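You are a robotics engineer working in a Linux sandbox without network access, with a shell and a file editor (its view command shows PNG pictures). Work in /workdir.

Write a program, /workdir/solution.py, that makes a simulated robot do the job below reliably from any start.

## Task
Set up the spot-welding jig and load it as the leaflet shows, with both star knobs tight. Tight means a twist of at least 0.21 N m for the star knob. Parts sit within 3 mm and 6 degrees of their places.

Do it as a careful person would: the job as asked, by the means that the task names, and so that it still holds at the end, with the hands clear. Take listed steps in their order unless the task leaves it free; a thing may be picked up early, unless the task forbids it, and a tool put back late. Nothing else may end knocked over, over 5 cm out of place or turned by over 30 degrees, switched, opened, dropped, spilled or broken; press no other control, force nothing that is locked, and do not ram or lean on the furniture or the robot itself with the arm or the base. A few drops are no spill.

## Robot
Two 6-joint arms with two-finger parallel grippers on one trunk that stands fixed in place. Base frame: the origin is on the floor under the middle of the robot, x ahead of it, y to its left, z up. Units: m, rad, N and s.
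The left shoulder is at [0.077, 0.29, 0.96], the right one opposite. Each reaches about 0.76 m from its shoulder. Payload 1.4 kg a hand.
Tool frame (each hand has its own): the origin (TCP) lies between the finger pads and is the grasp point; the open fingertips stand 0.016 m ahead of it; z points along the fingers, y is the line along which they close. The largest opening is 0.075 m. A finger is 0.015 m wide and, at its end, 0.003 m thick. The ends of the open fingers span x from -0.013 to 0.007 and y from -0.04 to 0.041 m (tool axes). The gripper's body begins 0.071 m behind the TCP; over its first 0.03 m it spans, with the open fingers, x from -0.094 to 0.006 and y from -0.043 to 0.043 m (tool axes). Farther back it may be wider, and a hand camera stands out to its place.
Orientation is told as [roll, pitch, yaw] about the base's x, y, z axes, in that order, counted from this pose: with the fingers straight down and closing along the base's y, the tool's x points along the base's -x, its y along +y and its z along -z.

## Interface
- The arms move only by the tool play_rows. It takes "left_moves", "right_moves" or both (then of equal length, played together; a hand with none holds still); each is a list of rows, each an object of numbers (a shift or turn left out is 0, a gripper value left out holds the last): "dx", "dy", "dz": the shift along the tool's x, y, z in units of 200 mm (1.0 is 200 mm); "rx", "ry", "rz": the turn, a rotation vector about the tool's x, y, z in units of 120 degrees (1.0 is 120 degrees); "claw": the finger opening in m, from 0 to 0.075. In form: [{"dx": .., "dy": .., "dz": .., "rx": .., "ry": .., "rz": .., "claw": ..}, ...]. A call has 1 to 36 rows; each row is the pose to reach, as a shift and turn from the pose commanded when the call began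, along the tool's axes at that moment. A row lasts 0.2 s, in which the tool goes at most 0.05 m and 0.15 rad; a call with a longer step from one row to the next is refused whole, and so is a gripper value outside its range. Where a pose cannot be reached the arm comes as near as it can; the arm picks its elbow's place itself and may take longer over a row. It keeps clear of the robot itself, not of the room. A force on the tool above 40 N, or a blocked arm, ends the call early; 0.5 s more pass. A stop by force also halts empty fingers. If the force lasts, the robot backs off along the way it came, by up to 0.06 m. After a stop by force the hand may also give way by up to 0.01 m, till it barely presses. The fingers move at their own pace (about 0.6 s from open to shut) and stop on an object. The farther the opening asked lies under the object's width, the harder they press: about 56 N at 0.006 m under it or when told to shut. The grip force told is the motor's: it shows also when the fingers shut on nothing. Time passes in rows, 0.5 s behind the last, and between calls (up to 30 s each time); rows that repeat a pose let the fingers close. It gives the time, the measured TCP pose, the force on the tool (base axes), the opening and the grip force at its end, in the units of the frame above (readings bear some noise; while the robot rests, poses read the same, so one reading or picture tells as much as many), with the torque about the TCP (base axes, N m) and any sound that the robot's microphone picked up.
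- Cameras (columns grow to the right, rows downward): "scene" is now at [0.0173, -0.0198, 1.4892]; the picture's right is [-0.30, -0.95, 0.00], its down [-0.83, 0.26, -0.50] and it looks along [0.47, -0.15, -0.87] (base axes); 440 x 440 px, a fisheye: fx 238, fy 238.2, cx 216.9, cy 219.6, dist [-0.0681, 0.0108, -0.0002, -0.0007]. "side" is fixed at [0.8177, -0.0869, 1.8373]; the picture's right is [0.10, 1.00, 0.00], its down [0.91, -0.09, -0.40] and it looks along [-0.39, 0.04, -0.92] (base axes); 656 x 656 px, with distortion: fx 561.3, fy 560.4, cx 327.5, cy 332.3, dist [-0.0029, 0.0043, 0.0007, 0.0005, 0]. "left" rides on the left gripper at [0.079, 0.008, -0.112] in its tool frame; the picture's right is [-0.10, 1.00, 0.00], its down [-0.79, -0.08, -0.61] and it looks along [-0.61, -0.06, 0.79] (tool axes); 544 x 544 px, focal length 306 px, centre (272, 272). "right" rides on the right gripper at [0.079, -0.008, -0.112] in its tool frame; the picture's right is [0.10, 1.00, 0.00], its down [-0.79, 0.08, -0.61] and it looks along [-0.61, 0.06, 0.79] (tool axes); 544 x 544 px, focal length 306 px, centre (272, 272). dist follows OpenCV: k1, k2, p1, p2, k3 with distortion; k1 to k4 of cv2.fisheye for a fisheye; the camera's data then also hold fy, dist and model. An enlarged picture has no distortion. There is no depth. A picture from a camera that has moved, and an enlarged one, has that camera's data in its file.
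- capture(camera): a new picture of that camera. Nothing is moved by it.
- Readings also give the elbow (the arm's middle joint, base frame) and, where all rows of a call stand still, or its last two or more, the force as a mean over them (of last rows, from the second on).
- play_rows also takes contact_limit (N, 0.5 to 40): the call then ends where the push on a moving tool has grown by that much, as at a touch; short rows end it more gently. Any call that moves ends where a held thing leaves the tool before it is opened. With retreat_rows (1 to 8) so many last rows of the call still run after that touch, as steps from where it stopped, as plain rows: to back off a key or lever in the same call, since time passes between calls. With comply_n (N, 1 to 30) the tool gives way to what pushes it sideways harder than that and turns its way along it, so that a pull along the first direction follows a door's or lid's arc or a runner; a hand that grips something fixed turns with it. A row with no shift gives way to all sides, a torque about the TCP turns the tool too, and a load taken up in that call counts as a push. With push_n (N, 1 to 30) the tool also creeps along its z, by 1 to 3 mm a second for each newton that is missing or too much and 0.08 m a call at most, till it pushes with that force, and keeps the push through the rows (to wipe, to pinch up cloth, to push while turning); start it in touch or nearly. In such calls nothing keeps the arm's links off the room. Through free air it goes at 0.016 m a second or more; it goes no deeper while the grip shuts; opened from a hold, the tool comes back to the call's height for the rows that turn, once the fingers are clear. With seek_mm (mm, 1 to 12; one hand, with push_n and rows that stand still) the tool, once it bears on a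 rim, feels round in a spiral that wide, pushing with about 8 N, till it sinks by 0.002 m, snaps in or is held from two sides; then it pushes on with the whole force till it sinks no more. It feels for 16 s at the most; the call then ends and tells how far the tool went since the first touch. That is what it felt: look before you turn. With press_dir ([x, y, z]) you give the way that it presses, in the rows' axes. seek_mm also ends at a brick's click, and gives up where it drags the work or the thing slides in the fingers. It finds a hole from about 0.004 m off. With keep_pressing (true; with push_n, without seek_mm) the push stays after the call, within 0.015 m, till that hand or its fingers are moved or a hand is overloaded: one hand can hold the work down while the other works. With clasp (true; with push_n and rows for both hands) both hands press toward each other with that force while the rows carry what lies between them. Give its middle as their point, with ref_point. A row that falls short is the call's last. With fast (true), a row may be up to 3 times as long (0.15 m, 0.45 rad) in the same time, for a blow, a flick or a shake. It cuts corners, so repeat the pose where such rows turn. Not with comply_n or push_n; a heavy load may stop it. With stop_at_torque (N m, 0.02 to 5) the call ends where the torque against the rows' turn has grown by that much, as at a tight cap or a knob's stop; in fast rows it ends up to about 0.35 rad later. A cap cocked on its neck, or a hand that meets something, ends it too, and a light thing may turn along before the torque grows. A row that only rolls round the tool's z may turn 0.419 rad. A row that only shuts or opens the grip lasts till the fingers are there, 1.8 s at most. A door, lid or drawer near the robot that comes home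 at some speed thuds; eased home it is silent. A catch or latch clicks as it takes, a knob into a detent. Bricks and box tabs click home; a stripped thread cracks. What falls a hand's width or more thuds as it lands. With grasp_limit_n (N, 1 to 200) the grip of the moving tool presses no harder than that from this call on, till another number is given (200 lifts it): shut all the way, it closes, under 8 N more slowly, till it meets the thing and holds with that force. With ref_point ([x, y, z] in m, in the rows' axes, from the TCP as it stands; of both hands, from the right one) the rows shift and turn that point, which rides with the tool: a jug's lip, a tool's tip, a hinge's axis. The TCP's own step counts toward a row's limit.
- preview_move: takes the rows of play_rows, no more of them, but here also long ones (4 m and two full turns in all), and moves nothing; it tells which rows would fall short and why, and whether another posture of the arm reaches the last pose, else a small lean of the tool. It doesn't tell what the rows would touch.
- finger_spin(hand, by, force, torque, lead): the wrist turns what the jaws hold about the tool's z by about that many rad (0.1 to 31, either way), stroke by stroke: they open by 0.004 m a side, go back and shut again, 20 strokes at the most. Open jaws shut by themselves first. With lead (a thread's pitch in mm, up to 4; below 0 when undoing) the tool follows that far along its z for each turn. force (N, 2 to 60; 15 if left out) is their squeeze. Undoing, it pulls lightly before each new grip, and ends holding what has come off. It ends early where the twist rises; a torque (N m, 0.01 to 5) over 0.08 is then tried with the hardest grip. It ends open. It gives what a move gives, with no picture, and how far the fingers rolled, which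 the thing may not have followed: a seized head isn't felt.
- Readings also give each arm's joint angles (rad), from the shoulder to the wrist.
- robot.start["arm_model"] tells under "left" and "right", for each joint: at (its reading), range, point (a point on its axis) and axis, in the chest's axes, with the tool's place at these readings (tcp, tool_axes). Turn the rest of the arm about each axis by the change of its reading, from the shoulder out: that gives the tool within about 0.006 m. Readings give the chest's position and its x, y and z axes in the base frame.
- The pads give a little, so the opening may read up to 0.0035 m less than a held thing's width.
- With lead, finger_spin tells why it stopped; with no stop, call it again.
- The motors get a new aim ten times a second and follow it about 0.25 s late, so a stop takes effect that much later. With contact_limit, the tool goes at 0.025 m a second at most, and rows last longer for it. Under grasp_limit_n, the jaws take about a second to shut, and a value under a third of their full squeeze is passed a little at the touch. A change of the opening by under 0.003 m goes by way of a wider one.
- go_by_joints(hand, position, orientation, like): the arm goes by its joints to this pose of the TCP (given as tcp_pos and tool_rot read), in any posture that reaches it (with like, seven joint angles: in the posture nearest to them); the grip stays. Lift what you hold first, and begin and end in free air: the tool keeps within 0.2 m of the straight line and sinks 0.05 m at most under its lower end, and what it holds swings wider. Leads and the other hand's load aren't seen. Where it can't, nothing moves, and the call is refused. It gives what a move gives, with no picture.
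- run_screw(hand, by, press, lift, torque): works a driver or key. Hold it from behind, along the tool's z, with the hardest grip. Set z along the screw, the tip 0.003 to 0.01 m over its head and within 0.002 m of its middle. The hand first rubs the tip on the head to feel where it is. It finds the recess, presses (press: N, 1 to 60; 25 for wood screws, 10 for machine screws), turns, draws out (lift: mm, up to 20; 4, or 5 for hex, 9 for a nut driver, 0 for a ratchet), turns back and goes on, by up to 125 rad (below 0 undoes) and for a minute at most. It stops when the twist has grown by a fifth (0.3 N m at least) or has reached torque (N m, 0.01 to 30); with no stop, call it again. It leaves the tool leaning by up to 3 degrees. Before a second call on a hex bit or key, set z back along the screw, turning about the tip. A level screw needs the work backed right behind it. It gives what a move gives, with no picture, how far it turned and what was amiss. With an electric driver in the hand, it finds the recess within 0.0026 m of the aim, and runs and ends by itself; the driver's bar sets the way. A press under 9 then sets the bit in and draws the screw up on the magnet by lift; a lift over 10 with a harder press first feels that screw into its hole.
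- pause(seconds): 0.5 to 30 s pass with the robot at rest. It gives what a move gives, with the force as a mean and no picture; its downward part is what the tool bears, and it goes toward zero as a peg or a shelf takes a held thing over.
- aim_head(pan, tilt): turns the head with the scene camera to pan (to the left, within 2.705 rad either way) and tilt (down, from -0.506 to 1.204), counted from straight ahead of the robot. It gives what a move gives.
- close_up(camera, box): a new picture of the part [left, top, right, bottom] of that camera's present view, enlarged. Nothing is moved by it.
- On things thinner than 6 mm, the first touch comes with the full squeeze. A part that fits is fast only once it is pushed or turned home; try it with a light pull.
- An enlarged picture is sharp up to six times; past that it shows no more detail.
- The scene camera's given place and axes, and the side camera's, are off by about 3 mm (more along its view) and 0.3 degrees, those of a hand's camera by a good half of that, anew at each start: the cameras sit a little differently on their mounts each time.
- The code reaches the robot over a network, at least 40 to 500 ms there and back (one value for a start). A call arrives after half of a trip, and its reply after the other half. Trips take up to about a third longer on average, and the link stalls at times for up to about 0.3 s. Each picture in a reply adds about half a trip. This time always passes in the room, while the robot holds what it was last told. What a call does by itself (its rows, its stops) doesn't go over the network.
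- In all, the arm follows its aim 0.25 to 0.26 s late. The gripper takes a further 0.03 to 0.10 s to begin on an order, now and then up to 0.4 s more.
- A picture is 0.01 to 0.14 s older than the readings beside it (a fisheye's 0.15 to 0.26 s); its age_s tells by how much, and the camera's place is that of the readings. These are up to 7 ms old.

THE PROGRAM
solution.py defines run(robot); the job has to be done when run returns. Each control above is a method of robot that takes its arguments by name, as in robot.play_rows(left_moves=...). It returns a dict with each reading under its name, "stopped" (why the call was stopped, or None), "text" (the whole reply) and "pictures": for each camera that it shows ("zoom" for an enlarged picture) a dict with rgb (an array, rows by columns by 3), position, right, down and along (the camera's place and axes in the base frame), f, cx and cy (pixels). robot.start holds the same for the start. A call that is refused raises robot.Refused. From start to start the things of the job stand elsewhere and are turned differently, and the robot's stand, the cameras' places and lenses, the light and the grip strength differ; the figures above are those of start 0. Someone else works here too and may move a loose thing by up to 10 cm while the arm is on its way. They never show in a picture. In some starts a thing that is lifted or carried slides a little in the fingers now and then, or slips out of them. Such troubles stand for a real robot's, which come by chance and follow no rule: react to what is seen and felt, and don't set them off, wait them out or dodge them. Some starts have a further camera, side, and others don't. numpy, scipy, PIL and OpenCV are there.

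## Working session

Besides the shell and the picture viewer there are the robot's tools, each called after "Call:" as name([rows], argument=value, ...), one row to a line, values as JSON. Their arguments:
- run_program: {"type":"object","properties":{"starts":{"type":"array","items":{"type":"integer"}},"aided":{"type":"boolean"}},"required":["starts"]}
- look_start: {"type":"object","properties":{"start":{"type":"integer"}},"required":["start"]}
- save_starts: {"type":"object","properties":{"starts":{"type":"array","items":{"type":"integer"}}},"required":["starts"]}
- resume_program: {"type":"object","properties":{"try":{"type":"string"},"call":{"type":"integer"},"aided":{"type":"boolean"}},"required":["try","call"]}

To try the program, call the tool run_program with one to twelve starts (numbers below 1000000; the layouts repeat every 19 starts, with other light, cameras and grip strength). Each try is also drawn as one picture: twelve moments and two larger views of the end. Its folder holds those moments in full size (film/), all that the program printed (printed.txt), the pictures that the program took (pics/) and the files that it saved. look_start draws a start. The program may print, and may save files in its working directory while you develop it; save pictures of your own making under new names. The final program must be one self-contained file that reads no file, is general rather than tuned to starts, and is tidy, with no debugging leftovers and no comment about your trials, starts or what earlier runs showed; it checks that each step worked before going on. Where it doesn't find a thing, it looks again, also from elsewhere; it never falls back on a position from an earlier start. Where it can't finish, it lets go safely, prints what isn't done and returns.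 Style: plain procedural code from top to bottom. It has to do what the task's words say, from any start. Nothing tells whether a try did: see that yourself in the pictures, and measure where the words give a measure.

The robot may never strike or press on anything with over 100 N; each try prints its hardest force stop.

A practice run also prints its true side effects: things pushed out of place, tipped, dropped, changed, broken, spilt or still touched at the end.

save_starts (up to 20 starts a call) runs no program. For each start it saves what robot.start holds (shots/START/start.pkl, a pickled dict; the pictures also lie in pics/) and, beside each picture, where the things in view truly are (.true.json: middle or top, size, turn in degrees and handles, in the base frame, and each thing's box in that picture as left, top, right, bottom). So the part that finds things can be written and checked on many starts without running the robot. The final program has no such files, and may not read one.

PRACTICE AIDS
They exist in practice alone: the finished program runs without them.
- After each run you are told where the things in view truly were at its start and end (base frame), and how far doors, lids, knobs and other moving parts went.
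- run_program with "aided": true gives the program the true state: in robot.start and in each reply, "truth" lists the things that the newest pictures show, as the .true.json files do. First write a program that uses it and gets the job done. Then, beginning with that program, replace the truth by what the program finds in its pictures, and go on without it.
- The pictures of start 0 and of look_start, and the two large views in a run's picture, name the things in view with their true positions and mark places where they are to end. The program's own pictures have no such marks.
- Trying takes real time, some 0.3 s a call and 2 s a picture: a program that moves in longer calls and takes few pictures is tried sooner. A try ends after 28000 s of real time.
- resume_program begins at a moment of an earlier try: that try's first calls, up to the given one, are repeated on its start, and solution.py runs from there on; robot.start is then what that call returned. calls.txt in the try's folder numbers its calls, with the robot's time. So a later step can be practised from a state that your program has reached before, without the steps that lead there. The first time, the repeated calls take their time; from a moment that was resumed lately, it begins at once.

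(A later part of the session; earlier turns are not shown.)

```bash
cd /workdir && cat src/p5_survey*
```

```text
# ---------------------------------------------------------------- finding the things on the table

COUNTS = {"holder": 1, "panel": 1, "channel": 2, "strap": 2, "gold": 4, "copper": 2, "black": 2, "knob": 2}
ON_SIDE = turn(Y, np.pi / 2)
RESTS = {kind: [np.eye(4)] + [ON_SIDE] * (kind in POSTS) for kind in COUNTS}
CELL = 2 * MM
MAP_SIZE = np.array([500, 1000])
MAP_CORNER = np.array([0.0, -1.0])
TALL = 0.3


def stitched(tiles, f=700.0, size=(1700, 440)):
    """One picture from enlarged parts of a view, which differ in exposure."""
    total, weights = np.zeros(size[::-1] + (3,), np.float32), np.full(size[::-1] + (1,), 1e-9, np.float32)
    for tile in tiles:
        s = f / tile["f"]
        M = np.c_[np.eye(2) * s, (np.array(size) - 1) / 2 - s * (np.array([tile["cx"], tile["cy"]]) - 0.5)]
        image = cv2.warpAffine(tile["rgb"].astype(np.float32), M, size, None, cv2.INTER_CUBIC, cv2.BORDER_REPLICATE)
        weight = cv2.warpAffine(np.float32(np.outer(*map(np.hanning, tile["rgb"].shape[:2]))), M, size)[..., None]
        both = (np.minimum(weight, weights) > 1e-4)[..., 0]
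        if both.any():
            image *= np.median((total[both] / weights[both] + 1) / (image[both].clip(0) + 1), 0)
        total, weights = total + image * weight, weights + weight
    return {"rgb": (total / weights).clip(0, 255), "f": f, "cx": size[0] / 2, "cy": size[1] / 2}


def overview():
    """The head's view of the whole table, with both arms out of the way."""
    for arm in job.arms:
        park(arm)
    lens, tiles = job.lens, []
    for middle in (0.3, -0.3, 0.9, -0.9):
        a = np.arctan(middle + np.array([-0.318, 0.318]))
        left, right = (lens["cx"] + lens["f"] * a * np.polyval(np.r_[lens["dist"][::-1], 1], a * a)).tolist()
        part = [left, lens["cy"] - 25, right, lens["cy"] + 25]
        tiles.append(call("close_up", camera="scene", box=part)["pictures"]["zoom"])
    return make_view(stitched(tiles), job.levelling @ camera_pose(tiles[0]))


def find_plate(view):
    """Finds the jig's plate, and turns the head camera's frame so that the plate is level in it."""
    grid = patch(np.arange(0.3, 0.8, 0.008), np.arange(-0.45, 0.45, 0.008), np.arange(-30, 31, 3) * DEG)
    for height, yaw in [(z, a) for a in (0, 60 * DEG, -60 * DEG) for z in (0.76, 0.72, 0.8)]:
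        poses = frame(grid * (1, 1, 0) + Z * height) @ turn(Z, grid[:, 2] + yaw)
        face = PLATE.edges[PLATE.edges[:, 2] == 0]
        score = np.concatenate([match(face, chunk, view, 4, 100) for chunk in np.array_split(poses, 40)])
        found = []
        for _ in range(4):
            best = score.argmax()
            score[norm(grid[:, :2] - grid[best, :2]) < 0.03] = -1
            found.append(search(PLATE, poses[best], [view], poses[best], doubt(6, 10, 0, 2), (3, 2, 1, 1)))
        T = max(found, key=lambda pair: pair[1])[0]
        fit = refine([(PLATE, np.eye(4))], T, [view], T, doubt(10, 10, 0.35, 3))
        if fit.share > 0.8:
            job.plate = frame(fit.T[:3, 3]) @ turn(Z, heading(fit.T))
            job.table = job.plate[2, 3] - PLATE_THICKNESS
            job.levelling = job.plate @ inv(fit.T)
            view.T = job.levelling @ view.T
            return True
    return False


def colour_maps(view):
    """How much each pixel looks like each kind of thing, judged against the table's wood."""
    logs = np.log(cv2.GaussianBlur(view.rgb.astype(np.float32), (0, 0), 0.7) + 12)
    around = apply(job.plate, patch(np.arange(-20, 21), np.arange(-50, 51), 0) * 0.01 - Z * PLATE_THICKNESS)
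    col, row = np.rint(project(view, around)).clip(0, view.size - 1).astype(int).T
    warm = logs[row, col][logs[row, col, 0] - logs[row, col, 2] > 0.3]
    logs -= np.median(warm if len(warm) else logs[row, col], 0)
    red, blue, light = logs[..., 0] - logs[..., 1], logs[..., 2] - logs[..., 1], logs[..., 1]
    depth, hue = np.hypot(red, blue), np.arctan2(blue, red) / DEG
    vivid = np.clip((depth - 0.08) / 0.1, 0, 1)
    gold, copper, strap, cool = (vivid * ((hue > a) & (hue < b)) for a, b in ((-150, -54), (-54, -3), (-3, 72), (78, 170)))
    grey = cool * (depth < 0.6)
    dark = (light < -1.1) & (depth < 0.6) & (gold + copper + strap < 0.9)
    return {"wood": (depth < 0.16) & (light > -0.8), "holder": cool - grey, "gold": gold, "copper": copper,
            "strap": strap * (depth > 0.22), "black": np.maximum(grey * (light < -0.25), dark),
            "knob": np.maximum(grey * (light < 0.05), dark), "panel": grey * (light > -0.6), "channel": grey * (light > -1.3)}


def things(parts):
    return [(PLATE, job.plate)] + [(part.shape, part.T) for part in parts]


def solids_of(items):
    return [faces for sh, T in items for faces in placed(sh.solids, T)]


def centre_of(sh, T):
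    return apply(T, Z * sh.middle)


def resting(sh, rest, x, y, yaw, level):
    """The pose of a thing that rests on this level, with its middle over x, y."""
    T = rest @ frame(-Z * sh.middle)
    return frame((x, y, level - apply(T, sh.corners)[:, 2].min())) @ turn(Z, yaw) @ T


def paint(image, pixels, value):
    outer = cv2.convexHull(np.rint(pixels.clip(-5000, 5000) * 8).astype(np.int32))
    cv2.fillConvexPoly(image, outer, value, cv2.LINE_8, 3)


def disc(radius):
    return cv2.getStructuringElement(cv2.MORPH_ELLIPSE, (2 * round(radius) + 1,) * 2)


def silhouettes(view, items, grow):
    mask = np.zeros(view.size[::-1], np.uint8)
    for sh, T in items:
        for hull in sh.hulls:
            paint(mask, project(view, apply(T, hull)), 1)
    return cv2.dilate(mask, disc(grow))


def cell(points):
    """Row and column of the map's cells under these points."""
    index = np.rint((points[..., :2] - MAP_CORNER) / CELL).clip(0, MAP_SIZE - 1).astype(int)
    return index[..., 0], index[..., 1]


def flattened(view, mask):
    """What the picture's mask tells of each cell of the map, at the table's level."""
    cells = np.float32([(0, 0), (0, 499), (999, 0), (999, 499)])
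    pixels = project(view, np.c_[cells[:, ::-1] * CELL + MAP_CORNER, [job.table] * 4])
    M = cv2.getPerspectiveTransform(pixels.astype(np.float32), cells)
    return cv2.warpPerspective(mask.astype(np.uint8), M, (1000, 500), flags=cv2.INTER_NEAREST)


def map_table(view, colours, parts):
    """Maps the table's top, and the heights of whatever isn't one of the known things."""
    wood = cv2.morphologyEx(flattened(view, colours["wood"]), cv2.MORPH_OPEN, disc(2))
    known = flattened(view, silhouettes(view, things(parts), 4))
    labels = cv2.connectedComponents(wood | known)[1]
    top = np.zeros_like(wood)
    paint(top, np.argwhere((labels == labels[cell(job.plate[:3, 3])]) & (wood > 0))[:, ::-1], 1)
    other, inner, middle = 1 - (wood | known), cv2.erode(top, disc(4)), cell(job.plate[:3, 3])[0]
    other[:middle] &= inner[:middle]
    bulk = cv2.dilate(cv2.morphologyEx(other, cv2.MORPH_OPEN, disc(42)), disc(25)) & other
    bulk = cv2.morphologyEx(bulk, cv2.MORPH_OPEN, disc(12)) & inner
    beside = 1 - cv2.dilate(top, disc(40))
    beside[:top.any(1).argmax()] = 0
    job.top = inner - bulk
    other = cv2.morphologyEx(other & inner, cv2.MORPH_OPEN, disc(3))
    job.strange = np.maximum(other * 0.06, (bulk | beside) * TALL).astype(np.float32)


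def examine(kind, T, view, colour, hidden, sigma):
    """Fits one thing near the pose T, and rates the fit from 0 to about 1."""
    sh = SHAPES[kind]
    pivot = frame(centre_of(sh, T))
    T = search(sh, T, [view], pivot, sigma, (2, 1, 1), hidden, 200, [colour])[0]
    fit = refine([(sh, np.eye(4))], T, [view], pivot, sigma, hidden=hidden, reaches=(2, 2))
    edges = match(outline(sh, fit.T, view, hidden), fit.T[None], view, 1)[0]
    inside = tint(sh, fit.T[None], view, colour, hidden)[0]
    mask = silhouettes(view, [(sh, fit.T)], 2)
    ring = cv2.dilate(mask, disc(3)) > mask
    spill = (colour[ring] > 0.95).sum() / (ring.sum() + 1)
    fit.kind = kind
    fit.rating = (1.5 * edges + 0.5) * fit.share * min(inside + 0.3, 1) * min(fit.count / 50, 1) * (1 - min(2 * spill, 0.3))
    return fit


def candidates(kind, view, colour, items, most):
    """Fits of this kind of thing at the places where its colour shows and nothing known explains it."""
    sh, hidden = SHAPES[kind], solids_of(items)
    colour = colour * (1 - silhouettes(view, items, 2))
    size, length = np.sort(np.ptp(sh.corners[:, :2], axis=0))
    span = size * view.f / norm(view.T[:3, 3] - job.plate[:3, 3])
    blurred = cv2.GaussianBlur(colour.astype(np.float32), (0, 0), min(0.35 * span, 20))
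    peaks = np.argwhere((blurred > 0.2) & (blurred == cv2.dilate(blurred, np.ones((9, 9)))))
    spots = on_level(view, peaks[np.argsort(-blurred[tuple(peaks.T)]), ::-1], job.table + sh.middle)
    shrinks = np.maximum(np.rint(span / 25 * np.array([1.5, 1])), (2, 1)).clip(1, 4).tolist()
    fits, tried = [], []
    for spot in spots[job.top[cell(spots)] > 0]:
        if len(tried) == most or any(norm(spot - other) < 0.4 * size for other in tried):
            continue
        tried.append(spot)
        for rest in RESTS[kind]:
            turns = sh.turns if rest[2, 2] > 0.5 else 1
            level = resting(sh, rest, 0, 0, 0, job.table)[2, 3] + (rest[:3, 2] * sh.middle)[2]
            spot = on_level(view, project(view, spot[None]), level)[0]
            starts = [search(sh, resting(sh, rest, *spot[:2], yaw, job.table), [view], frame(spot),
                             doubt(max(length / MM / 7, 5), 0, 0, 8 * (turns > 0)), shrinks, hidden, 150, [colour])
                      for yaw in (np.arange(0, 359 / turns, 20) * DEG if turns else [0])]
            for T, _ in sorted(starts, key=lambda pair: -pair[1])[:4]:
                fits.append(examine(kind, T, view, colour, hidden, doubt(2, 0, 0, 5 * (turns > 0))))
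    return fits


def overlaps(fit, part):
    points = apply(fit.T, np.vstack([SHAPES[fit.kind].skin * 0.8, Z * SHAPES[fit.kind].middle]))
    faces = planes(apply(part.T, part.shape.corners))
    return ((points @ faces[:, :3].T + faces[:, 3]).max(1) < MM).mean() > 0.15


def new_part(kind, T, rating):
    """A part that has been whole before is in doubt when found anew: it may have fallen any way up."""
    return Record(kind=kind, shape=SHAPES[kind], T=T, rating=rating, seated=False, tight=False, sure=kind not in job.whole)


def lacking():
    return [kind for kind in COUNTS if sum(part.kind == kind for part in job.parts) < COUNTS[kind]]


def detect(view, colours):
    """Adds to the list of parts those that are lacking and show in this view."""
    for group in (["holder"], ["panel"], ["strap"], ["gold", "copper"], ["black", "knob"], ["channel"]):
        if not set(group) & set(lacking()):
            continue
        fits = [fit for kind in group for fit in candidates(kind, view, colours[kind], things(job.parts), COUNTS[kind] + 4)]
        new = []
        for fit in sorted(fits, key=lambda fit: -fit.rating):
            if fit.rating > 0.55 and not any(overlaps(fit, part) for part in new):
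                new.append(new_part(fit.kind, fit.T, fit.rating))
                if fit.kind in lacking():
                    job.parts.append(new[-1])


def changes(view, before):
    """Where an overview differs from an earlier one."""
    ratio = np.log(view.soft / before.soft)
    return np.abs(ratio - np.median(ratio[::4, ::4], (0, 1))).max(2) > 0.07


def reexamine(part, sigma):
    others = things(others_than(part))
    covered = silhouettes(job.view, others, 2) > silhouettes(job.view, [(part.shape, part.T)], 0)
    return examine(part.kind, part.T, job.view, job.colours[part.kind] * ~covered, solids_of(others), sigma)


def stirred(before, seated):
    """The seated or the loose parts that were handled, or look different, since an earlier overview."""
    changed = changes(job.view, before)
    return [part for part in job.parts if part.seated == seated
            and (part is job.handled or changed[silhouettes(job.view, [(part.shape, part.T)], 2) > 0].mean() > 0.03)]


def follow(part):
    """Checks in the overview that a loose part is where it should be, and strikes it off if not."""
    fit = reexamine(part, doubt(2, 0, 0, 2 * turnable(part)))
    if fit.rating > min(0.7 * part.rating, 0.65) and fit.share > 0.7:
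        part.T, part.rating = fit.T, fit.rating
    else:
        job.parts.remove(part)


def audit(part):
    """Puts a seated part in doubt if the overview doesn't show it in its place."""
    if part.kind in POSTS and any(other.kind == "panel" and other.seated for other in job.parts):
        return
    fit = reexamine(part, doubt(2, 0, 0, 2 * turnable(part)))
    if fit.count > 40 and (fit.share < 0.6 or norm(offset(fit.T, part.T)[:3]) > 4.5 * MM):
        part.seated = part.sure = False


def askew(part):
    """Whether a loose part lies on something other than the table."""
    return not part.seated and apply(part.T, part.shape.corners)[:, 2].min() > job.table + 8 * MM


def survey():
    """Follows the parts in a new overview, finds those that have gone, and maps the table."""
    before, job.view = job.view, overview()
    job.colours = colour_maps(job.view)
    for part in stirred(before, False):
        follow(part)
    if lacking():
        map_table(job.view, job.colours, job.parts)
        detect(job.view, job.colours)
    map_table(job.view, job.colours, job.parts)
    if not lacking() and not any(askew(part) or not part.sure for part in job.parts):
        for part in stirred(job.audited, True):
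            audit(part)
        job.audited = job.view
    for kind in set(COUNTS) - set(lacking()):
        if (job.handled or kind not in job.whole) and all(part.sure for part in job.parts if part.kind == kind):
            job.whole[kind] = job.view
    job.view.spots = np.array([part.T[:3, 3] for part in job.parts]).reshape(-1, 3)
    job.handled = None
    map_heights(job.parts)


def others_than(part):
    return [other for other in job.parts if other is not part]


def turnable(part):
    """Whether a turn about the upright changes how the part looks."""
    return part.shape.turns > 0 or abs(part.T[2, 2]) < 0.7
```

```bash
cd /workdir && cat src/p6_plan*
```

```text
# ---------------------------------------------------------------- planning grasps and hops

HOVER = 45 * MM
FINGER_ROOM = 6.5 * MM
LOBE = 60 * DEG
KNOB_SEAT = 41.2 * MM
KNOB_TRAVEL = 7.8 * MM
PITCHES = (-30, -20, -10, 0, 10, 20, 27, 34, 40, 44, 47, 50, 53, 56, 60)


def finger_skin(gap):
    points = []
    for z in (16.5, 12, 7, 1, -6, -14, -23, -33, -45, -58):
        far = min(-3 - 0.72 * (16.5 - z), -7.5)
        ys = gap / MM / 2 + np.array([0, 3.5 + max(0, 6 - z) / 3])
        points.append(patch(np.linspace(far, 7.5, int((7.5 - far) / 8) + 2), np.r_[ys, -ys], z))
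    return np.vstack(points) * MM


def body_skin(arm, gap):
    half = max(45, gap / MM / 2 + 28)
    rail = patch(np.linspace(-94, 8, 6), np.linspace(-half, half, 6), (-69, -95))
    motor = drum(-44, 0, [(38, -125), (38, -160), (45, -200), (45, -240)], 10)
    camera = apply(arm.mount, patch((-23, -8, 8, 23), (-11, 11), (-37, -20, -3)) * MM)
    return np.vstack([rail * MM, patch(-90, (-30, 0, 30), -52) * MM, motor * MM, camera])


def with_things(heights, items):
    heights = heights.copy()
    for sh, T in items:
        for hull, faces in zip(sh.hulls, placed(sh.solids, T)):
            area = tuple(slice(max(i.min() - 1, 0), min(i.max() + 2, n)) for i, n in zip(cell(apply(T, hull)), MAP_SIZE))
            xy = np.mgrid[area].transpose(1, 2, 0) * CELL + MAP_CORNER
            up = np.where(np.abs(faces[:, 2]) < 1e-3, 1e-3, faces[:, 2])
            z = (MM - faces[:, 3] - xy @ faces[:, :2].T) / up
            top, bottom = z[..., up > 0].min(-1), z[..., up < 0].max(-1)
            heights[area] = np.maximum(heights[area], (top > bottom) * (top - MM - job.table))
    return heights


def map_heights(parts, target=None, strange=True):
    """The heights over the table of the jig, these parts, strange things and the robot, widened by several margins.

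    The part that is to be gripped counts for all margins but 0.
    """
    around = with_things(job.strange * np.float32(strange), things(parts))
    heights = with_things(around, [(target.shape, target.T)] if target else [])
    heights[:72, 350:650] = heights[:80, 410:590] = 2 * TALL
    for arm in job.arms:
        cv2.circle(heights, [int(i) for i in cell(arm.base)[::-1]], 45, 2 * TALL, -1)
    job.heights = {0: around, **{margin: cv2.dilate(heights, disc(margin / 2)) for margin in (2, 6, 10, 20)}}


def clearance(poses, points, margin):
    """For each pose, the least height of these points over what lies within the margin."""
    world = apply(poses.astype(np.float32), points.astype(np.float32))
    return (world[..., 2] - job.heights[margin][cell(world)]).min(-1) - job.table


def tip_depth(pitch):
    return (16.5 * np.cos(pitch) + 7.5 * abs(np.sin(pitch))) * MM


def make_grasp(G, width, cost, odd=False):
    """G is the tool's pose on the part. An odd grasp serves only to get the part to a better place."""
    return Record(G=G, width=width * MM, cost=cost, odd=odd, slants=[])


def usual_grasps(kind):
    """Ways to hold a part that rests as it should, each with ways to come at it aslant.

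    A part that is taken aslant tips over to the pads as they close.
    """
    if kind in POSTS:
        spots = [(28, a) for a in PITCHES + (-120, -110, -90, -70, -60, -34, 70, 90, 110, 120)] + [(35, a) for a in PITCHES[-6:]]
        return [make_grasp(tool_pose(Z * z * MM, 0, a * DEG) @ frame(-Z * 9 * MM), 25, (-70 < a < -5) + (z > 30) / 2)
                for z, a in spots]
    faces = {"knob": [(0, 31, 4, 18, 20), (0, 31, 7, 18, 0), (0, 31, 10, 18, 0)],
             "strap": [(0, 26, 2.5, 12, 14)], "panel": [(0, 26, 4, 19.3, 0)],
             "channel": [(0, 35, 3, 21.6, 20), (16.9, 1.2, 7, 21.6, 42), (-16.9, 1.2, 7, 21.6, 42)]}[kind]
    along = {"knob": (0, -3), "strap": (-12, 12, -30, 30), "panel": (0, -25, 25), "channel": (0, -25, 25, -48, 48)}[kind]
    grasps, pad = [], patch(np.linspace(-6, 7, 6), 0, np.arange(-8, 17)) * MM
    for x, (y, width, floor, top, most) in [(x, face) for x in along for face in faces]:
        for pitch, flip in [(a * DEG, flip) for a in PITCHES for flip in (0, np.pi)[:1 + (kind == "strap")]]:
            G = tool_pose((0, y * MM, floor * MM + tip_depth(pitch)), flip, pitch)
            touch = apply(G, pad)
            touch = touch[(touch[:, 2] < top * MM) & (touch[:, 2] > 7 * MM * (kind == "knob"))]
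            G = frame(X * (x * MM - touch[:, 0].mean())) @ G
            cost = (abs(x) / 2 + floor - 4) if kind == "knob" else ((width < 5) + (x / 40) ** 2) / 2
            grasps.append(make_grasp(G, width, cost, odd=kind == "knob" and floor > 4))
            grasps[-1].slants = [(turn(Z, a * DEG) @ G, 35 * MM, 3) for a in (-20, 20) if kind == "knob"]
            for a, side in [(a, side) for a in np.linspace(0, most, 4)[1:] * DEG for side in (-1, 1) if most]:
                low = 2 + 10 * np.sin(a)
                span = width * np.cos(a) + (top - low) * np.sin(a)
                tips = (0, y + side * (span * np.cos(a) - width) / 2, low + span * np.sin(a) / 2)
                tip = frame(np.array(tips) * MM) @ turn(X, side * a) @ frame(np.array((0, -y, -floor)) * MM)
                bite = top - low - span * np.sin(a)
                grasps[-1].slants.append((tip @ G, span * MM, 0.7 + a / (15 * DEG) + (7 / bite) ** 2 * (width > 5)))
    return grasps


def odd_grasps(kind):
    """Ways to hold a part from all round, closing along its y or its z."""
    length = 56 if kind == "gold" else 42
    sections = {"knob": [(0, 12.6, 0, 31), (0, 9, 0, 31), (0, 9, 90, 18)],
                "strap": [(x, 6, *side) for x in (0, -26, 26) for side in ((0, 26), (90, 12))],
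                "channel": [(x, 11, *side) for x in (0, -40, 40) for side in ((0, 35), (90, 21.6))],
                "panel": [(x, 11, 0, 26) for x in (0, -40, 40)]}.get(
        kind, [(0, 28, 0, 25), (0, 20, 0, 25), (0, 36, 0, 25), (0, 6, 0, 16), (0, length / 2, 90, length)])
    grasps, angles = [], np.arange(0, 360, 10 if kind in POSTS else 20) * DEG
    for x, z, side, width in sections:
        middle, skew = frame(np.array((x, 0, z)) * MM), (15 if side else 28) * DEG
        for pitch, flip, depth in patch(angles, (0, np.pi), (7, 13)):
            G = turn(X, side * DEG) @ turn(Y, pitch) @ turn(Z, flip) @ frame(-Z * depth * MM)
            grasps.append(make_grasp(middle @ G, width, 2 + abs(x) / 40 + depth / 10 + (width < 17), odd=True))
            grasps[-1].slants = [(middle @ turn(X, a) @ G @ frame(-X * 4 * MM), (width + 10 * abs(a)) * MM, 3)
                                 for a in (0, -skew, skew) if kind in POSTS] + [(middle @ G, (width - 6) * MM, 4)]
    return grasps


def pose_costs(arm, poses, gap, spare=0.0, headroom=5 * MM):
    """How awkward each of these tool poses is; infinite where it is out of reach or touches something."""
    cost = np.full(len(poses), np.inf)
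    ok = np.flatnonzero(poses[:, 2, 2] < -0.45)
    if len(ok) == 0:
        return cost
    slack = np.minimum(*(joints_for(arm, lifted(poses[ok], h))[1] for h in (0, headroom)))
    ok, slack = ok[slack > 0.02 + spare], slack[slack > 0.02 + spare]
    if len(ok) == 0:
        return cost
    fingers, body = finger_skin(gap), body_skin(arm, gap)
    for points, margin, least in ((body, 10, 4 * MM), (fingers, 2, 0.5 * MM), (finger_skin(gap - 2 * FINGER_ROOM), 0, 0.5 * MM)):
        free = clearance(poses[ok], points, margin) > least + spare / 10 * (margin > 2)
        ok, slack = ok[free], slack[free]
    cost[ok] = ((np.arccos(-poses[ok, 2, 2].clip(-1, 1)) / (35 * DEG)) ** 2 + 0.12 / slack.clip(0.02)
                + 1.5 * (clearance(poses[ok], fingers, 6) < 0.5 * MM) + (clearance(poses[ok], body, 20) < 12 * MM))
    for name, T in job.failures:
        miss = np.abs(poses[ok] - T)
        cost[ok] += 3 * (name == arm.name) * (miss[:, :3, 3].max(1) < 0.025) * (miss[:, :3, :3].max((1, 2)) < 0.3)
    return cost


# A part is held for a purpose: to "pick" it up, "stage" it on the table, "tip" it over, "seat" it or "screw" it.

def likenesses(part, purpose):
    """The turns about its own axis that make no odds to a part."""
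    turns = 24 if part.kind in POSTS or (part.kind, purpose) == ("knob", "seat") else part.shape.turns
    return turn(Z, np.arange(turns) * 2 * np.pi / turns)


def holding_costs(arm, kind, poses, G, gap, purpose, spare):
    """The costs for a tool that holds a part at these poses. On the jig, it has to come straight down,
    and to be free to turn a knob by a lobe."""
    cost = pose_costs(arm, poses @ G, gap, spare, 30 * MM if purpose == "seat" else 5 * MM)
    for a in (0, -LOBE / 2, -LOBE) if kind == "knob" and purpose in ("seat", "screw") else ():
        ok = np.isfinite(cost)
        low = frame(np.outer(job.plate[2, 3] + KNOB_SEAT - poses[ok, 2, 3], Z)) @ poses[ok]
        cost[ok] = np.maximum(cost[ok], pose_costs(arm, low @ turn(Z, a) @ G, gap, spare, 15 * MM))
    return cost


def holds(part, places, ways, purpose):
    """For each place of the part and each way to hold it (an arm and a grasp): the least cost, and how to have it."""
    poses = places[:, None] @ likenesses(part, purpose)
    costs, choices, spare = [], [], {"stage": 0.06, "screw": -0.015}.get(purpose, 0)
    for arm, grasp in ways:
        options = [(grasp.G, grasp.width, 0)] + grasp.slants * (purpose == "pick")
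        lean = np.abs(poses[..., 2, :3] @ grasp.G[:3, 1])
        most = {"pick": 0.7 if grasp.odd else 0.13, "stage": 0.13, "tip": 0.3 if part.kind in POSTS else 0.9}
        able = lean < most.get(purpose, 0 if grasp.odd else 0.13)
        cost = np.full((len(options),) + able.shape, np.inf)
        for i, (G, span, extra) in enumerate(options):
            cost[i][able] = holding_costs(arm, part.kind, poses[able], G, span + 2 * FINGER_ROOM, purpose, spare)
            cost[i] += extra + grasp.cost + 3 * lean ** 2
        cost = cost.transpose(1, 0, 2).reshape(len(places), -1)
        costs.append(cost.min(1))
        choices.append((arm, grasp, options, cost.argmin(1)))
    return Record(poses=poses, costs=np.array(costs).T, choices=choices, purpose=purpose)


def chosen(table, place, way):
    arm, grasp, options, best = table.choices[way]
    option, likeness = divmod(best[place], table.poses.shape[1])
    G, span, _ = options[option]
    return Record(arm=arm, grasp=grasp, T=table.poses[place, likeness], G=G, gap=span + 2 * FINGER_ROOM, purpose=table.purpose)


def free_places(part, rests, most, margin=0.018):
    """Poses in which the part could be set down on free table, spread over the arms' reach."""
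    sh = part.shape
    room = cv2.distanceTransform(job.top & (job.heights[2] == 0), cv2.DIST_L2, 3) * CELL
    grid = patch(np.arange(0.25, 0.6, 0.015), np.arange(-0.6, 0.61, 0.015), job.table)
    grid = grid[(room[cell(grid)] > np.ptp(sh.corners[:, :2], axis=0).min() / 2 + margin)
                & (np.min([norm(grid[:, :2] - arm.base[:2]) for arm in job.arms], 0) < 0.52)]
    merit = np.minimum(room[cell(grid)], 0.05 + margin) - 0.1 * norm(grid - job.plate[:3, 3])
    places = []
    for _ in range(min(most, len(grid))):
        spot = grid[merit.argmax()]
        merit[norm(grid - spot) < 0.05] -= 1
        for rest in rests:
            turns = sh.turns if rest[2, 2] > 0.99 else 1
            for yaw in np.arange(0, 359 / turns, 30) * DEG if turns else [0]:
                T = resting(sh, rest, *spot[:2], yaw, job.table)
                if room[cell(apply(T, np.vstack([sh.skin, sh.corners])))].min() > margin:
                    places.append(T)
    return np.array(places).reshape(-1, 4, 4)


def calibrated():
    return [arm for arm in job.arms if len(arm.sightings) >= 3]


def ways_to_hold(grasps):
    return [(arm, grasp) for arm in calibrated() for grasp in grasps]


def plan_hop(part, goals, effort):
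    """The first hop of the cheapest way for the part to one of the goals, or None.

    With more effort it may go by way of the table (1), and be taken by an odd grasp or be tipped over (2).
    """
    map_heights(others_than(part), part)
    ways = ways_to_hold(USUAL_GRASPS[part.kind])
    if effort == 2:
        odd = ways_to_hold(ODD_GRASPS[part.kind])
        costs = holds(part, part.T[None], odd, "pick").costs[0]
        ways += [odd[i] for i in np.argsort(costs)[:80] if costs[i] < np.inf]
    start = holds(part, part.T[None], ways, "pick")
    if np.isinf(start.costs).all():
        return None
    map_heights(others_than(part))
    tables = [(holds(part, goals, ways, "seat"), np.zeros(len(goals)))]
    places = free_places(part, RESTS[part.kind][:1 if part.T[2, 2] > 0.9 else None], 24) if effort else []
    if len(places):
        stage = holds(part, places, ways, "stage")
        onward, ahead = tables[0][0].costs.min(0), np.full(len(places), np.inf)
        for _ in range(3):
            ahead = np.minimum(ahead, (stage.costs + onward).min(1) + 3 + 2 * norm(places[:, :3, 3] - job.plate[:3, 3]))
            onward = np.minimum(onward, (stage.costs + ahead[:, None]).min(0))
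        tables.append((stage, ahead))
    totals = [start.costs[0] + table.costs + ahead[:, None] for table, ahead in tables]
    if effort == 2 and min(total.min() for total in totals) == np.inf:
        places = lifted(free_places(part, turn(X, np.array([15, 30, 50, 70, 90, 110, 125]) * DEG), 4, 0.035), 5 * MM)
        places = np.vstack([places] + [places @ turn(Z, np.pi)] * (part.kind == "strap"))
        if len(places):
            tables.append((holds(part, places, ways, "tip"), 10 + 12 * np.arccos(places[:, 2, 2])))
            totals.append(start.costs[0] + tables[-1][0].costs + tables[-1][1][:, None])
    best = int(np.argmin([total.min() for total in totals]))
    place, way = np.unravel_index(totals[best].argmin(), totals[best].shape)
    if np.isinf(totals[best].min()):
        return None
    return Record(part=part, pick=chosen(start, 0, way), put=chosen(tables[best][0], place, way), cost=totals[best].min())


USUAL_GRASPS = {kind: usual_grasps(kind) for kind in COUNTS if kind != "holder"}
ODD_GRASPS = {kind: odd_grasps(kind) for kind in USUAL_GRASPS}
```

```bash
cd /workdir && sed -n 1,320p src/p7_act.py
```

```text
# ---------------------------------------------------------------- moving the arms over the table

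def travel(arm, T, load=(), claw=None):
    """Goes to T, passing close over whatever is in the way, and round what is tall."""
    regain(arm)
    gap = max(finger_gap(arm), claw or 0)
    points = np.vstack([body_skin(arm, gap), finger_skin(gap)[::3], np.reshape(load, (-1, 3))])
    start, end = joints_now(arm), joints_for(arm, T)[0]
    straight = true_pose(arm, np.array([start] + joint_path(arm, start, end, 0.025, 0.1)), arm.errors)
    index = np.arange(len(straight))
    apart = np.maximum(np.abs(index[:, None] - index) - 1, 0)
    bulge = np.clip(np.minimum(index, index[::-1]) / 3, 0, 1)[:, None] * inward(arm, straight)
    ways = []
    for pull in (0, 0.03, 0.06, 0.1, -0.04):
        poses = frame(pull * bulge) @ straight
        need = (0.028 - clearance(poses, points, 20)).clip(0, 0.12)
        lift = (need - 0.012 * apart).max(1)
        q = joints_for(arm, over(arm, poses, lift))[0].clip(arm.limits[:, 0] + 0.02, arm.limits[:, 1] - 0.02)
        tight = (0.012 - clearance(true_pose(arm, q, arm.errors), points, 10)).clip(0, 0.03)
        ways.append((lift.mean() + abs(pull) / 4 + 20 * tight.sum(), q))
    q = braced(arm, min(ways, key=lambda way: way[0])[1])
    path = joint_path(arm, aimed(arm), q[0], 0.02) + [*q, q[-1]] + joint_path(arm, q[-1], braced(arm, end), 0.02)
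    return play(arm, path + path[-1:] * 2, claw)


def park(arm):
    """Swings the arm aside, out of the head's view and the other arm's way."""
    a = 85 * DEG * arm.side
    T = tool_pose(arm.base * (1, 1, 0) + (0.22 * np.cos(a), 0.22 * np.sin(a), 0.99), a, 0.0)
    for _ in range(3):
        if arm.parked:
            return
        arm.parked = travel(arm, T) if job.heights else play(arm, [solve(arm, T)[0]])
        if arm.sightings:
            calibrate(arm)


def viewpoints(arm, points, lowest):
    """Poses in free air from which the hand's camera looks down on these points, and the share that each shows."""
    spread = RANDOM.uniform((-0.3, -0.4, lowest, -2.3, -0.5), (0.15, 0.4, 0.2, 2.3, 0.8), (8000, 5))
    poses = tool_pose(np.r_[points[:, :2].mean(0), job.plate[2, 3]] + spread[:, :3], spread[:, 3], spread[:, 4])
    seen = apply(inv(poses @ arm.mount), points)
    u, v = seen[..., 0] / np.abs(seen[..., 2]), seen[..., 1] / np.abs(seen[..., 2])
    shown = ((np.abs(u) < 0.8) & (v > -0.8) & (v < -0.1) & (seen[..., 2] > 0) & (seen[..., 2] < 0.36)).mean(1)
    good = (solve(arm, poses)[1] > 0.17) & (shown > 0.4) & (poses[:, 0, 3] > 0.25)
    good[good] = clearance(poses[good], np.vstack([body_skin(arm, 0.075), finger_skin(0.075)]) * 1.25, 20) > 0.035
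    return poses[good], shown[good]


def sight_jig(arm, view, load=()):
    """The jig's pose as the hand's camera sees it, or None."""
    posts = [part for part in job.parts if part.seated and part.kind in POSTS]
    others = [part for part in job.parts if part not in posts and part is not job.held]
    hidden = solids_of(things(others)[1:] + list(load))
    items = [(sh, inv(job.plate) @ T) for sh, T in things(posts)]
    wrist, rough = frame(apply(view.tool, -arm.tcp)), len(arm.sightings) < 2
    for wide in (1, 1, 1.5) if rough else (0.15, 0.4):
        sigma, shrinks = doubt(12, 10, 2.5, 2.5) * wide, (10, 7, 5, 3, 2) if wide > 0.3 else (3, 2)
        start = search(PLATE, job.plate, [view], wrist, sigma, shrinks, hidden + solids_of(things(posts)[1:]),
                       4000 if rough else 600)[0]
        fit = refine(items, job.plate, [view], frame(view.tool[:3, 3]), sigma, start, hidden)
        if fit.share > 0.7 and fit.count > 60:
            note_sighting(arm, view, fit)
            return fit.T
    return None


def learn_arm(arm):
    """Calibrates an arm by looking at the plate from several postures."""
    poses, novelty = viewpoints(arm, apply(job.plate, PLATE.edges[::20, :3]), 0.13)
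    q = solve(arm, poses)[0] * (2, 2, 1, 1, 1.5, 0.7)
    for _ in range(min(9, len(poses))):
        if len(arm.sightings) >= 5:
            break
        i = novelty.argmax()
        novelty = np.minimum(norm(q - q[i]), novelty if arm.sightings else np.inf)
        if travel(arm, poses[i], claw=0.075) and sight_jig(arm, hand_view(arm)) is not None:
            calibrate(arm)
    park(arm)


# ---------------------------------------------------------------- taking and setting down a part

def best_fit(part, view, pivot, guesses, hidden=()):
    """Fits the part near each of the guesses (a pose and its doubt); a later one has to explain clearly more."""
    best, most = None, 0
    for T, sigma in guesses:
        found = search(part.shape, T, [view], pivot, sigma, (8, 5, 3, 2)[int(sigma[:3].max() < 5 * MM):], hidden, 800)[0]
        for start in (T, found):
            fit = refine([(part.shape, np.eye(4))], T, [view], pivot, sigma, start, hidden)
            merit = fit.share ** 2 * fit.count ** 0.3
            if fit.share > 0.62 and fit.count > 25 and merit > 1.08 * most:
                best, most = fit.T, merit
    return best


def look_at(arm, part, T):
    """The pose of a resting part, fitted near T in a new picture of the hand's camera; None if it isn't there."""
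    tilt, yaw = 0.4 if np.abs(T[2, :3]).max() > 0.999 else 3, 2.5 * turnable(part)
    guesses = [(T, doubt(3, 1.5, tilt, yaw)), (T, doubt(9, 4.5, tilt, yaw))] + [(T, doubt(2, 3, tilt, 15))] * (part.kind == "knob")
    return best_fit(part, hand_view(arm), frame(centre_of(part.shape, T)), guesses, solids_of(things(others_than(part))))


def in_hand(part, view, *helds):
    """The part's pose in the tool's frame, fitted near the poses held, allowing for a slide; None if it is gone."""
    firm, slid, swung = np.array([(1.5, 1, 1.2, 0.8, 1, 0.8), (5, 1.5, 6, 2, 7, 2), (6, 2, 8, 4, 20, 4)]) * np.repeat((MM, DEG), 3)
    for sigmas in ((firm, slid), (swung, swung)):
        T = best_fit(part, view, view.tool, [(view.tool @ held, sigma) for sigma in sigmas for held in helds])
        if T is not None:
            return inv(view.tool) @ T
    return None


def holding(pick):
    return job.held is not None and abs(finger_gap(pick.arm) - pick.grasp.width) < 6 * MM


def let_go(arm, gap):
    """Stops pressing, opens the fingers and rises clear of the part."""
    job.held = None
    play(arm, joint_path(arm, aimed(arm), joints_now(arm), 0.01))
    set_fingers(arm, gap)
    rise(arm, HOVER)


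def approach(pick, part):
    """Brings the open hand over the part, guided by its camera; gives the part's pose, or None."""
    arm, T = pick.arm, pick.T
    if not travel(arm, over(arm, T @ pick.G, HOVER), claw=pick.gap):
        return None
    for _ in range(4):
        seen = look_at(arm, part, T)
        if seen is not None:
            shift, T = norm(offset(seen @ pick.G, T @ pick.G)[:3]), seen
            if norm(offset(T, pick.T)[:3]) > 25 * MM or joints_for(arm, T @ pick.G)[1] < 0:
                break
            if shift < 4 * MM:
                return T
        if not settle(arm, over(arm, T @ pick.G, HOVER - 8 * MM), 0.01):
            break
    return None


def grip(pick, part):
    """Closes the fingers on the part, and notes the pose in which it was seen; False if they don't hold it."""
    arm, T = pick.arm, approach(pick, part)
    if T is None:
        return False
    pick.T, tool = T, T @ pick.G
    path = run_in(arm, over(arm, tool, 30 * MM), aimed(arm)) + upright_path(arm, tool, 30 * MM, 1 * MM, 4 * MM)
    if not play(arm, path + path[-1:]) or offset(where(arm), tool)[2] > 6 * MM:
        return False
    if norm(offset(where(arm), tool)[:3]) > 2.5 * MM:
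        settle(arm, tool, 2 * MM, 2)
    set_fingers(arm, 0, 5)
    job.held = part
    return holding(pick)


def put_back(pick):
    """Lowers the hand, which hovers where it gripped, with what it holds."""
    path = upright_path(pick.arm, pick.T @ pick.G, HOVER, 0, 4 * MM)
    play(pick.arm, path + path[-1:])


def take(pick, part):
    """Grips the part and lifts it; gives its pose in the tool's frame, or None."""
    if not grip(pick, part):
        return None
    arm, seen = pick.arm, inv(where(pick.arm)) @ pick.T
    helds = [frame(offset(seen, inv(pick.G))[:3] * (1, 0, 1)) @ inv(pick.grasp.G)] + [seen] * (pick.G is not pick.grasp.G)
    held = in_hand(part, hand_view(arm), *helds) if rise(arm, HOVER) and holding(pick) else None
    if held is None and holding(pick):
        put_back(pick)
    return held


def best_put(hop, held, places, purpose):
    """Of these places and their likenesses, the one that the part as it is held can best be put to.

    Failing that, a part that has swung in the fingers is set on the table as it hangs.
    """
    poses = (places[:, None] @ likenesses(hop.part, purpose)).reshape(-1, 4, 4)
    swung = poses @ hop.pick.grasp.G @ held
    sunk = job.table - apply(swung, hop.part.shape.corners)[..., 2].min(-1)
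    for options in [poses] + [frame(np.outer(sunk.clip(0), Z)) @ swung] * (purpose != "seat"):
        cost = holding_costs(hop.pick.arm, hop.part.kind, lifted(options, 2 * MM), inv(held), hop.put.gap, purpose, -0.015)
        if np.isfinite(cost).any():
            return options[cost.argmin()]
    return None


def press_home(arm, tool, depth, feel=False):
    """Lowers the part over its pins or into its hole, and may feel around for them; gives the height that is left."""
    if not settle(arm, lifted(tool, depth + 4 * MM), 0.7 * MM if depth else 3 * MM, 4):
        return np.inf
    path = upright_path(arm, tool, depth + 4 * MM, max(depth - 5 * MM, 0), 1.5 * MM)
    path += upright_path(arm, tool, max(depth - 5 * MM, 0), -3 * MM, 3 * MM)
    play(arm, path + path[-1:])
    if feel and job.held and offset(where(arm), tool)[2] > 2.5 * MM:
        play(arm, [aimed(arm)] * 2, push_n=8, seek_mm=6, press_dir=(-arm.aim[2, :3]).tolist())
    return offset(where(arm), tool)[2]


# The camera judges distance worst, so each press is shifted along its line of sight; in mm.
PRESSES = {"knob": (-0.7, -2, 0.6, -0.7, -3, 1.8), **{kind: (0.5, 1.7, -0.7, 0.5) for kind in POSTS},
           **{kind: (0, 0, 0) for kind in ("panel", "channel", "strap")}}


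def set_down(arm, kind, target, held, depth, press):
    """Lowers the part onto the target; False if it doesn't get there. A post that has entered its hole drops home."""
    if not depth:
        return press_home(arm, target @ inv(held), 0) < 6 * MM
    sight = (target @ inv(held) @ arm.mount)[:3, 2]
    target = frame(sight * (1, 1, 0) * PRESSES[kind][press] * MM) @ target
    if kind == "knob":
        return press_home(arm, target @ inv(held), depth) < 6 * MM and start_thread(arm, target, inv(held))
    if kind in POSTS:
        return press_home(arm, target @ inv(held), depth, press == 3) < depth - 3 * MM
    return press_home(arm, target @ inv(held), depth, True) < 3 * MM


def put(hop, held, places, purpose, depth=0.0):
    """Carries the part to one of the places and sets it there, still in the grip; on the jig it sinks by depth over its guide.

    Gives the pose held, and the place, or None if it was missed.
    """
    arm, part, shift, press = hop.pick.arm, hop.part, np.eye(4), 0
    for _ in range(len(PRESSES[part.kind]) + 4):
        goal = best_put(hop, held, places, purpose)
        if goal is None or not holding(hop.pick) or press == len(PRESSES[part.kind]):
            break
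        tool = shift @ goal @ inv(held)
        if (travel(arm, over(arm, tool, depth + 22 * MM), apply(held, part.shape.edges[::3, :3])) and holding(hop.pick)
                and settle(arm, over(arm, tool, depth + 14 * MM), 2.5 * MM, 2)):
            view = hand_view(arm)
            seen = in_hand(part, view, held)
            held = held if seen is None else seen
            jig = sight_jig(arm, view, [(part.shape, view.tool @ held)]) if depth else None
            shift = shift if jig is None else jig @ inv(job.plate)
            change = offset(shift @ goal @ inv(held), tool)
            if (depth and seen is None) or norm(change[:3]) > 4 * MM or norm(change[3:]) > 2.5 * DEG:
                continue
            if set_down(arm, part.kind, shift @ goal, held, depth, press) and holding(hop.pick):
                return held, goal
            press += 1
        if holding(hop.pick):
            rise(arm, 30 * MM)
    return held, None


# ---------------------------------------------------------------- the knobs

THREAD = 1.25 * MM / (2 * np.pi)
TWIST = 0.45
KNOB_GAP = 48 * MM


def arc(arm, axis, G, start, end, sink=0.0):
    """Joint angles that turn the tool about the upright axis, and lower it by sink on the way."""
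    share = np.linspace(0, 1, int(abs(end - start) / 0.12) + 2)[1:]
    poses = frame(-sink * share[:, None] * Z) @ axis @ turn(Z, start + (end - start) * share) @ G
    return list(braced(arm, joints_for(arm, poses)[0]))


def start_thread(arm, axis, G):
    """Turns the knob that is pressed on its stud, and tells by a light pull whether the thread has taken it."""
    path = arc(arm, lifted(axis, -5 * MM), G, 0, -LOBE)
    play(arm, path + path[-1:], stop_at_torque=TWIST)
    regain(arm)
    rise(arm, 16 * MM)
    return offset(where(arm), axis @ G)[2] < 6 * MM


def regrip(arm, axis, G, start, end):
    """Opens the fingers, turns them about the knob and closes them again."""
    set_fingers(arm, KNOB_GAP, 3)
    regain(arm)
    tool = axis @ turn(Z, end) @ G
    for angle in (start, end, end):
        path = arc(arm, axis, G, angle, end)
        play(arm, path + path[-1:])
        learn_sag(arm, tool)
        if norm(offset(where(arm), tool)[:3]) < 2.5 * MM:
            break
    set_fingers(arm, 0, 1)


def screw_down(arm, seat, height, G):
    """Turns the gripped knob, this high over its seat, stroke by stroke till the twist stops a fresh grip at once.

    Gives its turn and its height as they were felt, and whether that stop came.
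    """
    angles = np.arange(-180, 181, 5) * DEG
    free = np.isfinite(sum(pose_costs(arm, lifted(seat, h) @ turn(Z, angles) @ G, KNOB_GAP, 0.01) for h in (0, height)))
    high = max(angles[36 + np.r_[free[36:], False].argmin() - 1], 0)
    low = min(angles[36 - np.r_[free[36::-1], False].argmin() + 1], -LOBE)
    stroke = np.clip((high - low + 0.01) // LOBE, 1, 3) * LOBE
    end, at, stops = (high + low - stroke) / 2, 0, 0
    while height > -3.5 * MM and stops < 5 and abs(finger_gap(arm) - SHAPES["knob"].width) < 5 * MM:
        regain(arm)
        path = arc(arm, lifted(seat, max(height, 0)), G, at, end, THREAD * (at - end))
        stopped = not play(arm, path, stop_at_torque=TWIST)
        turned = np.pi / 2 + wrapped(at - heading(inv(seat) @ where(arm) @ inv(G)) - np.pi / 2) if stopped else at - end
        height, at = height - THREAD * turned, at - turned
        if stops and turned < 25 * DEG and "torque" in str(job.reply["stopped"]):
            return at, height, True
        start = at + max((end + stroke + 0.01 - at) // LOBE, 0) * LOBE
        regrip(arm, lifted(seat, max(height, 0) + MM), G, at, start)
        at, stops = start, stops + stopped
    return at, height, False


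# ---------------------------------------------------------------- finding a part that fell or was moved

def lying(rolls, leans=(0,)):
    """Attitudes of a thing that is rolled about its length and may lean on something, at all headings."""
    return [turn(Z, yaw * DEG) @ turn(Y, lean * DEG) @ turn(X, roll * DEG)
```

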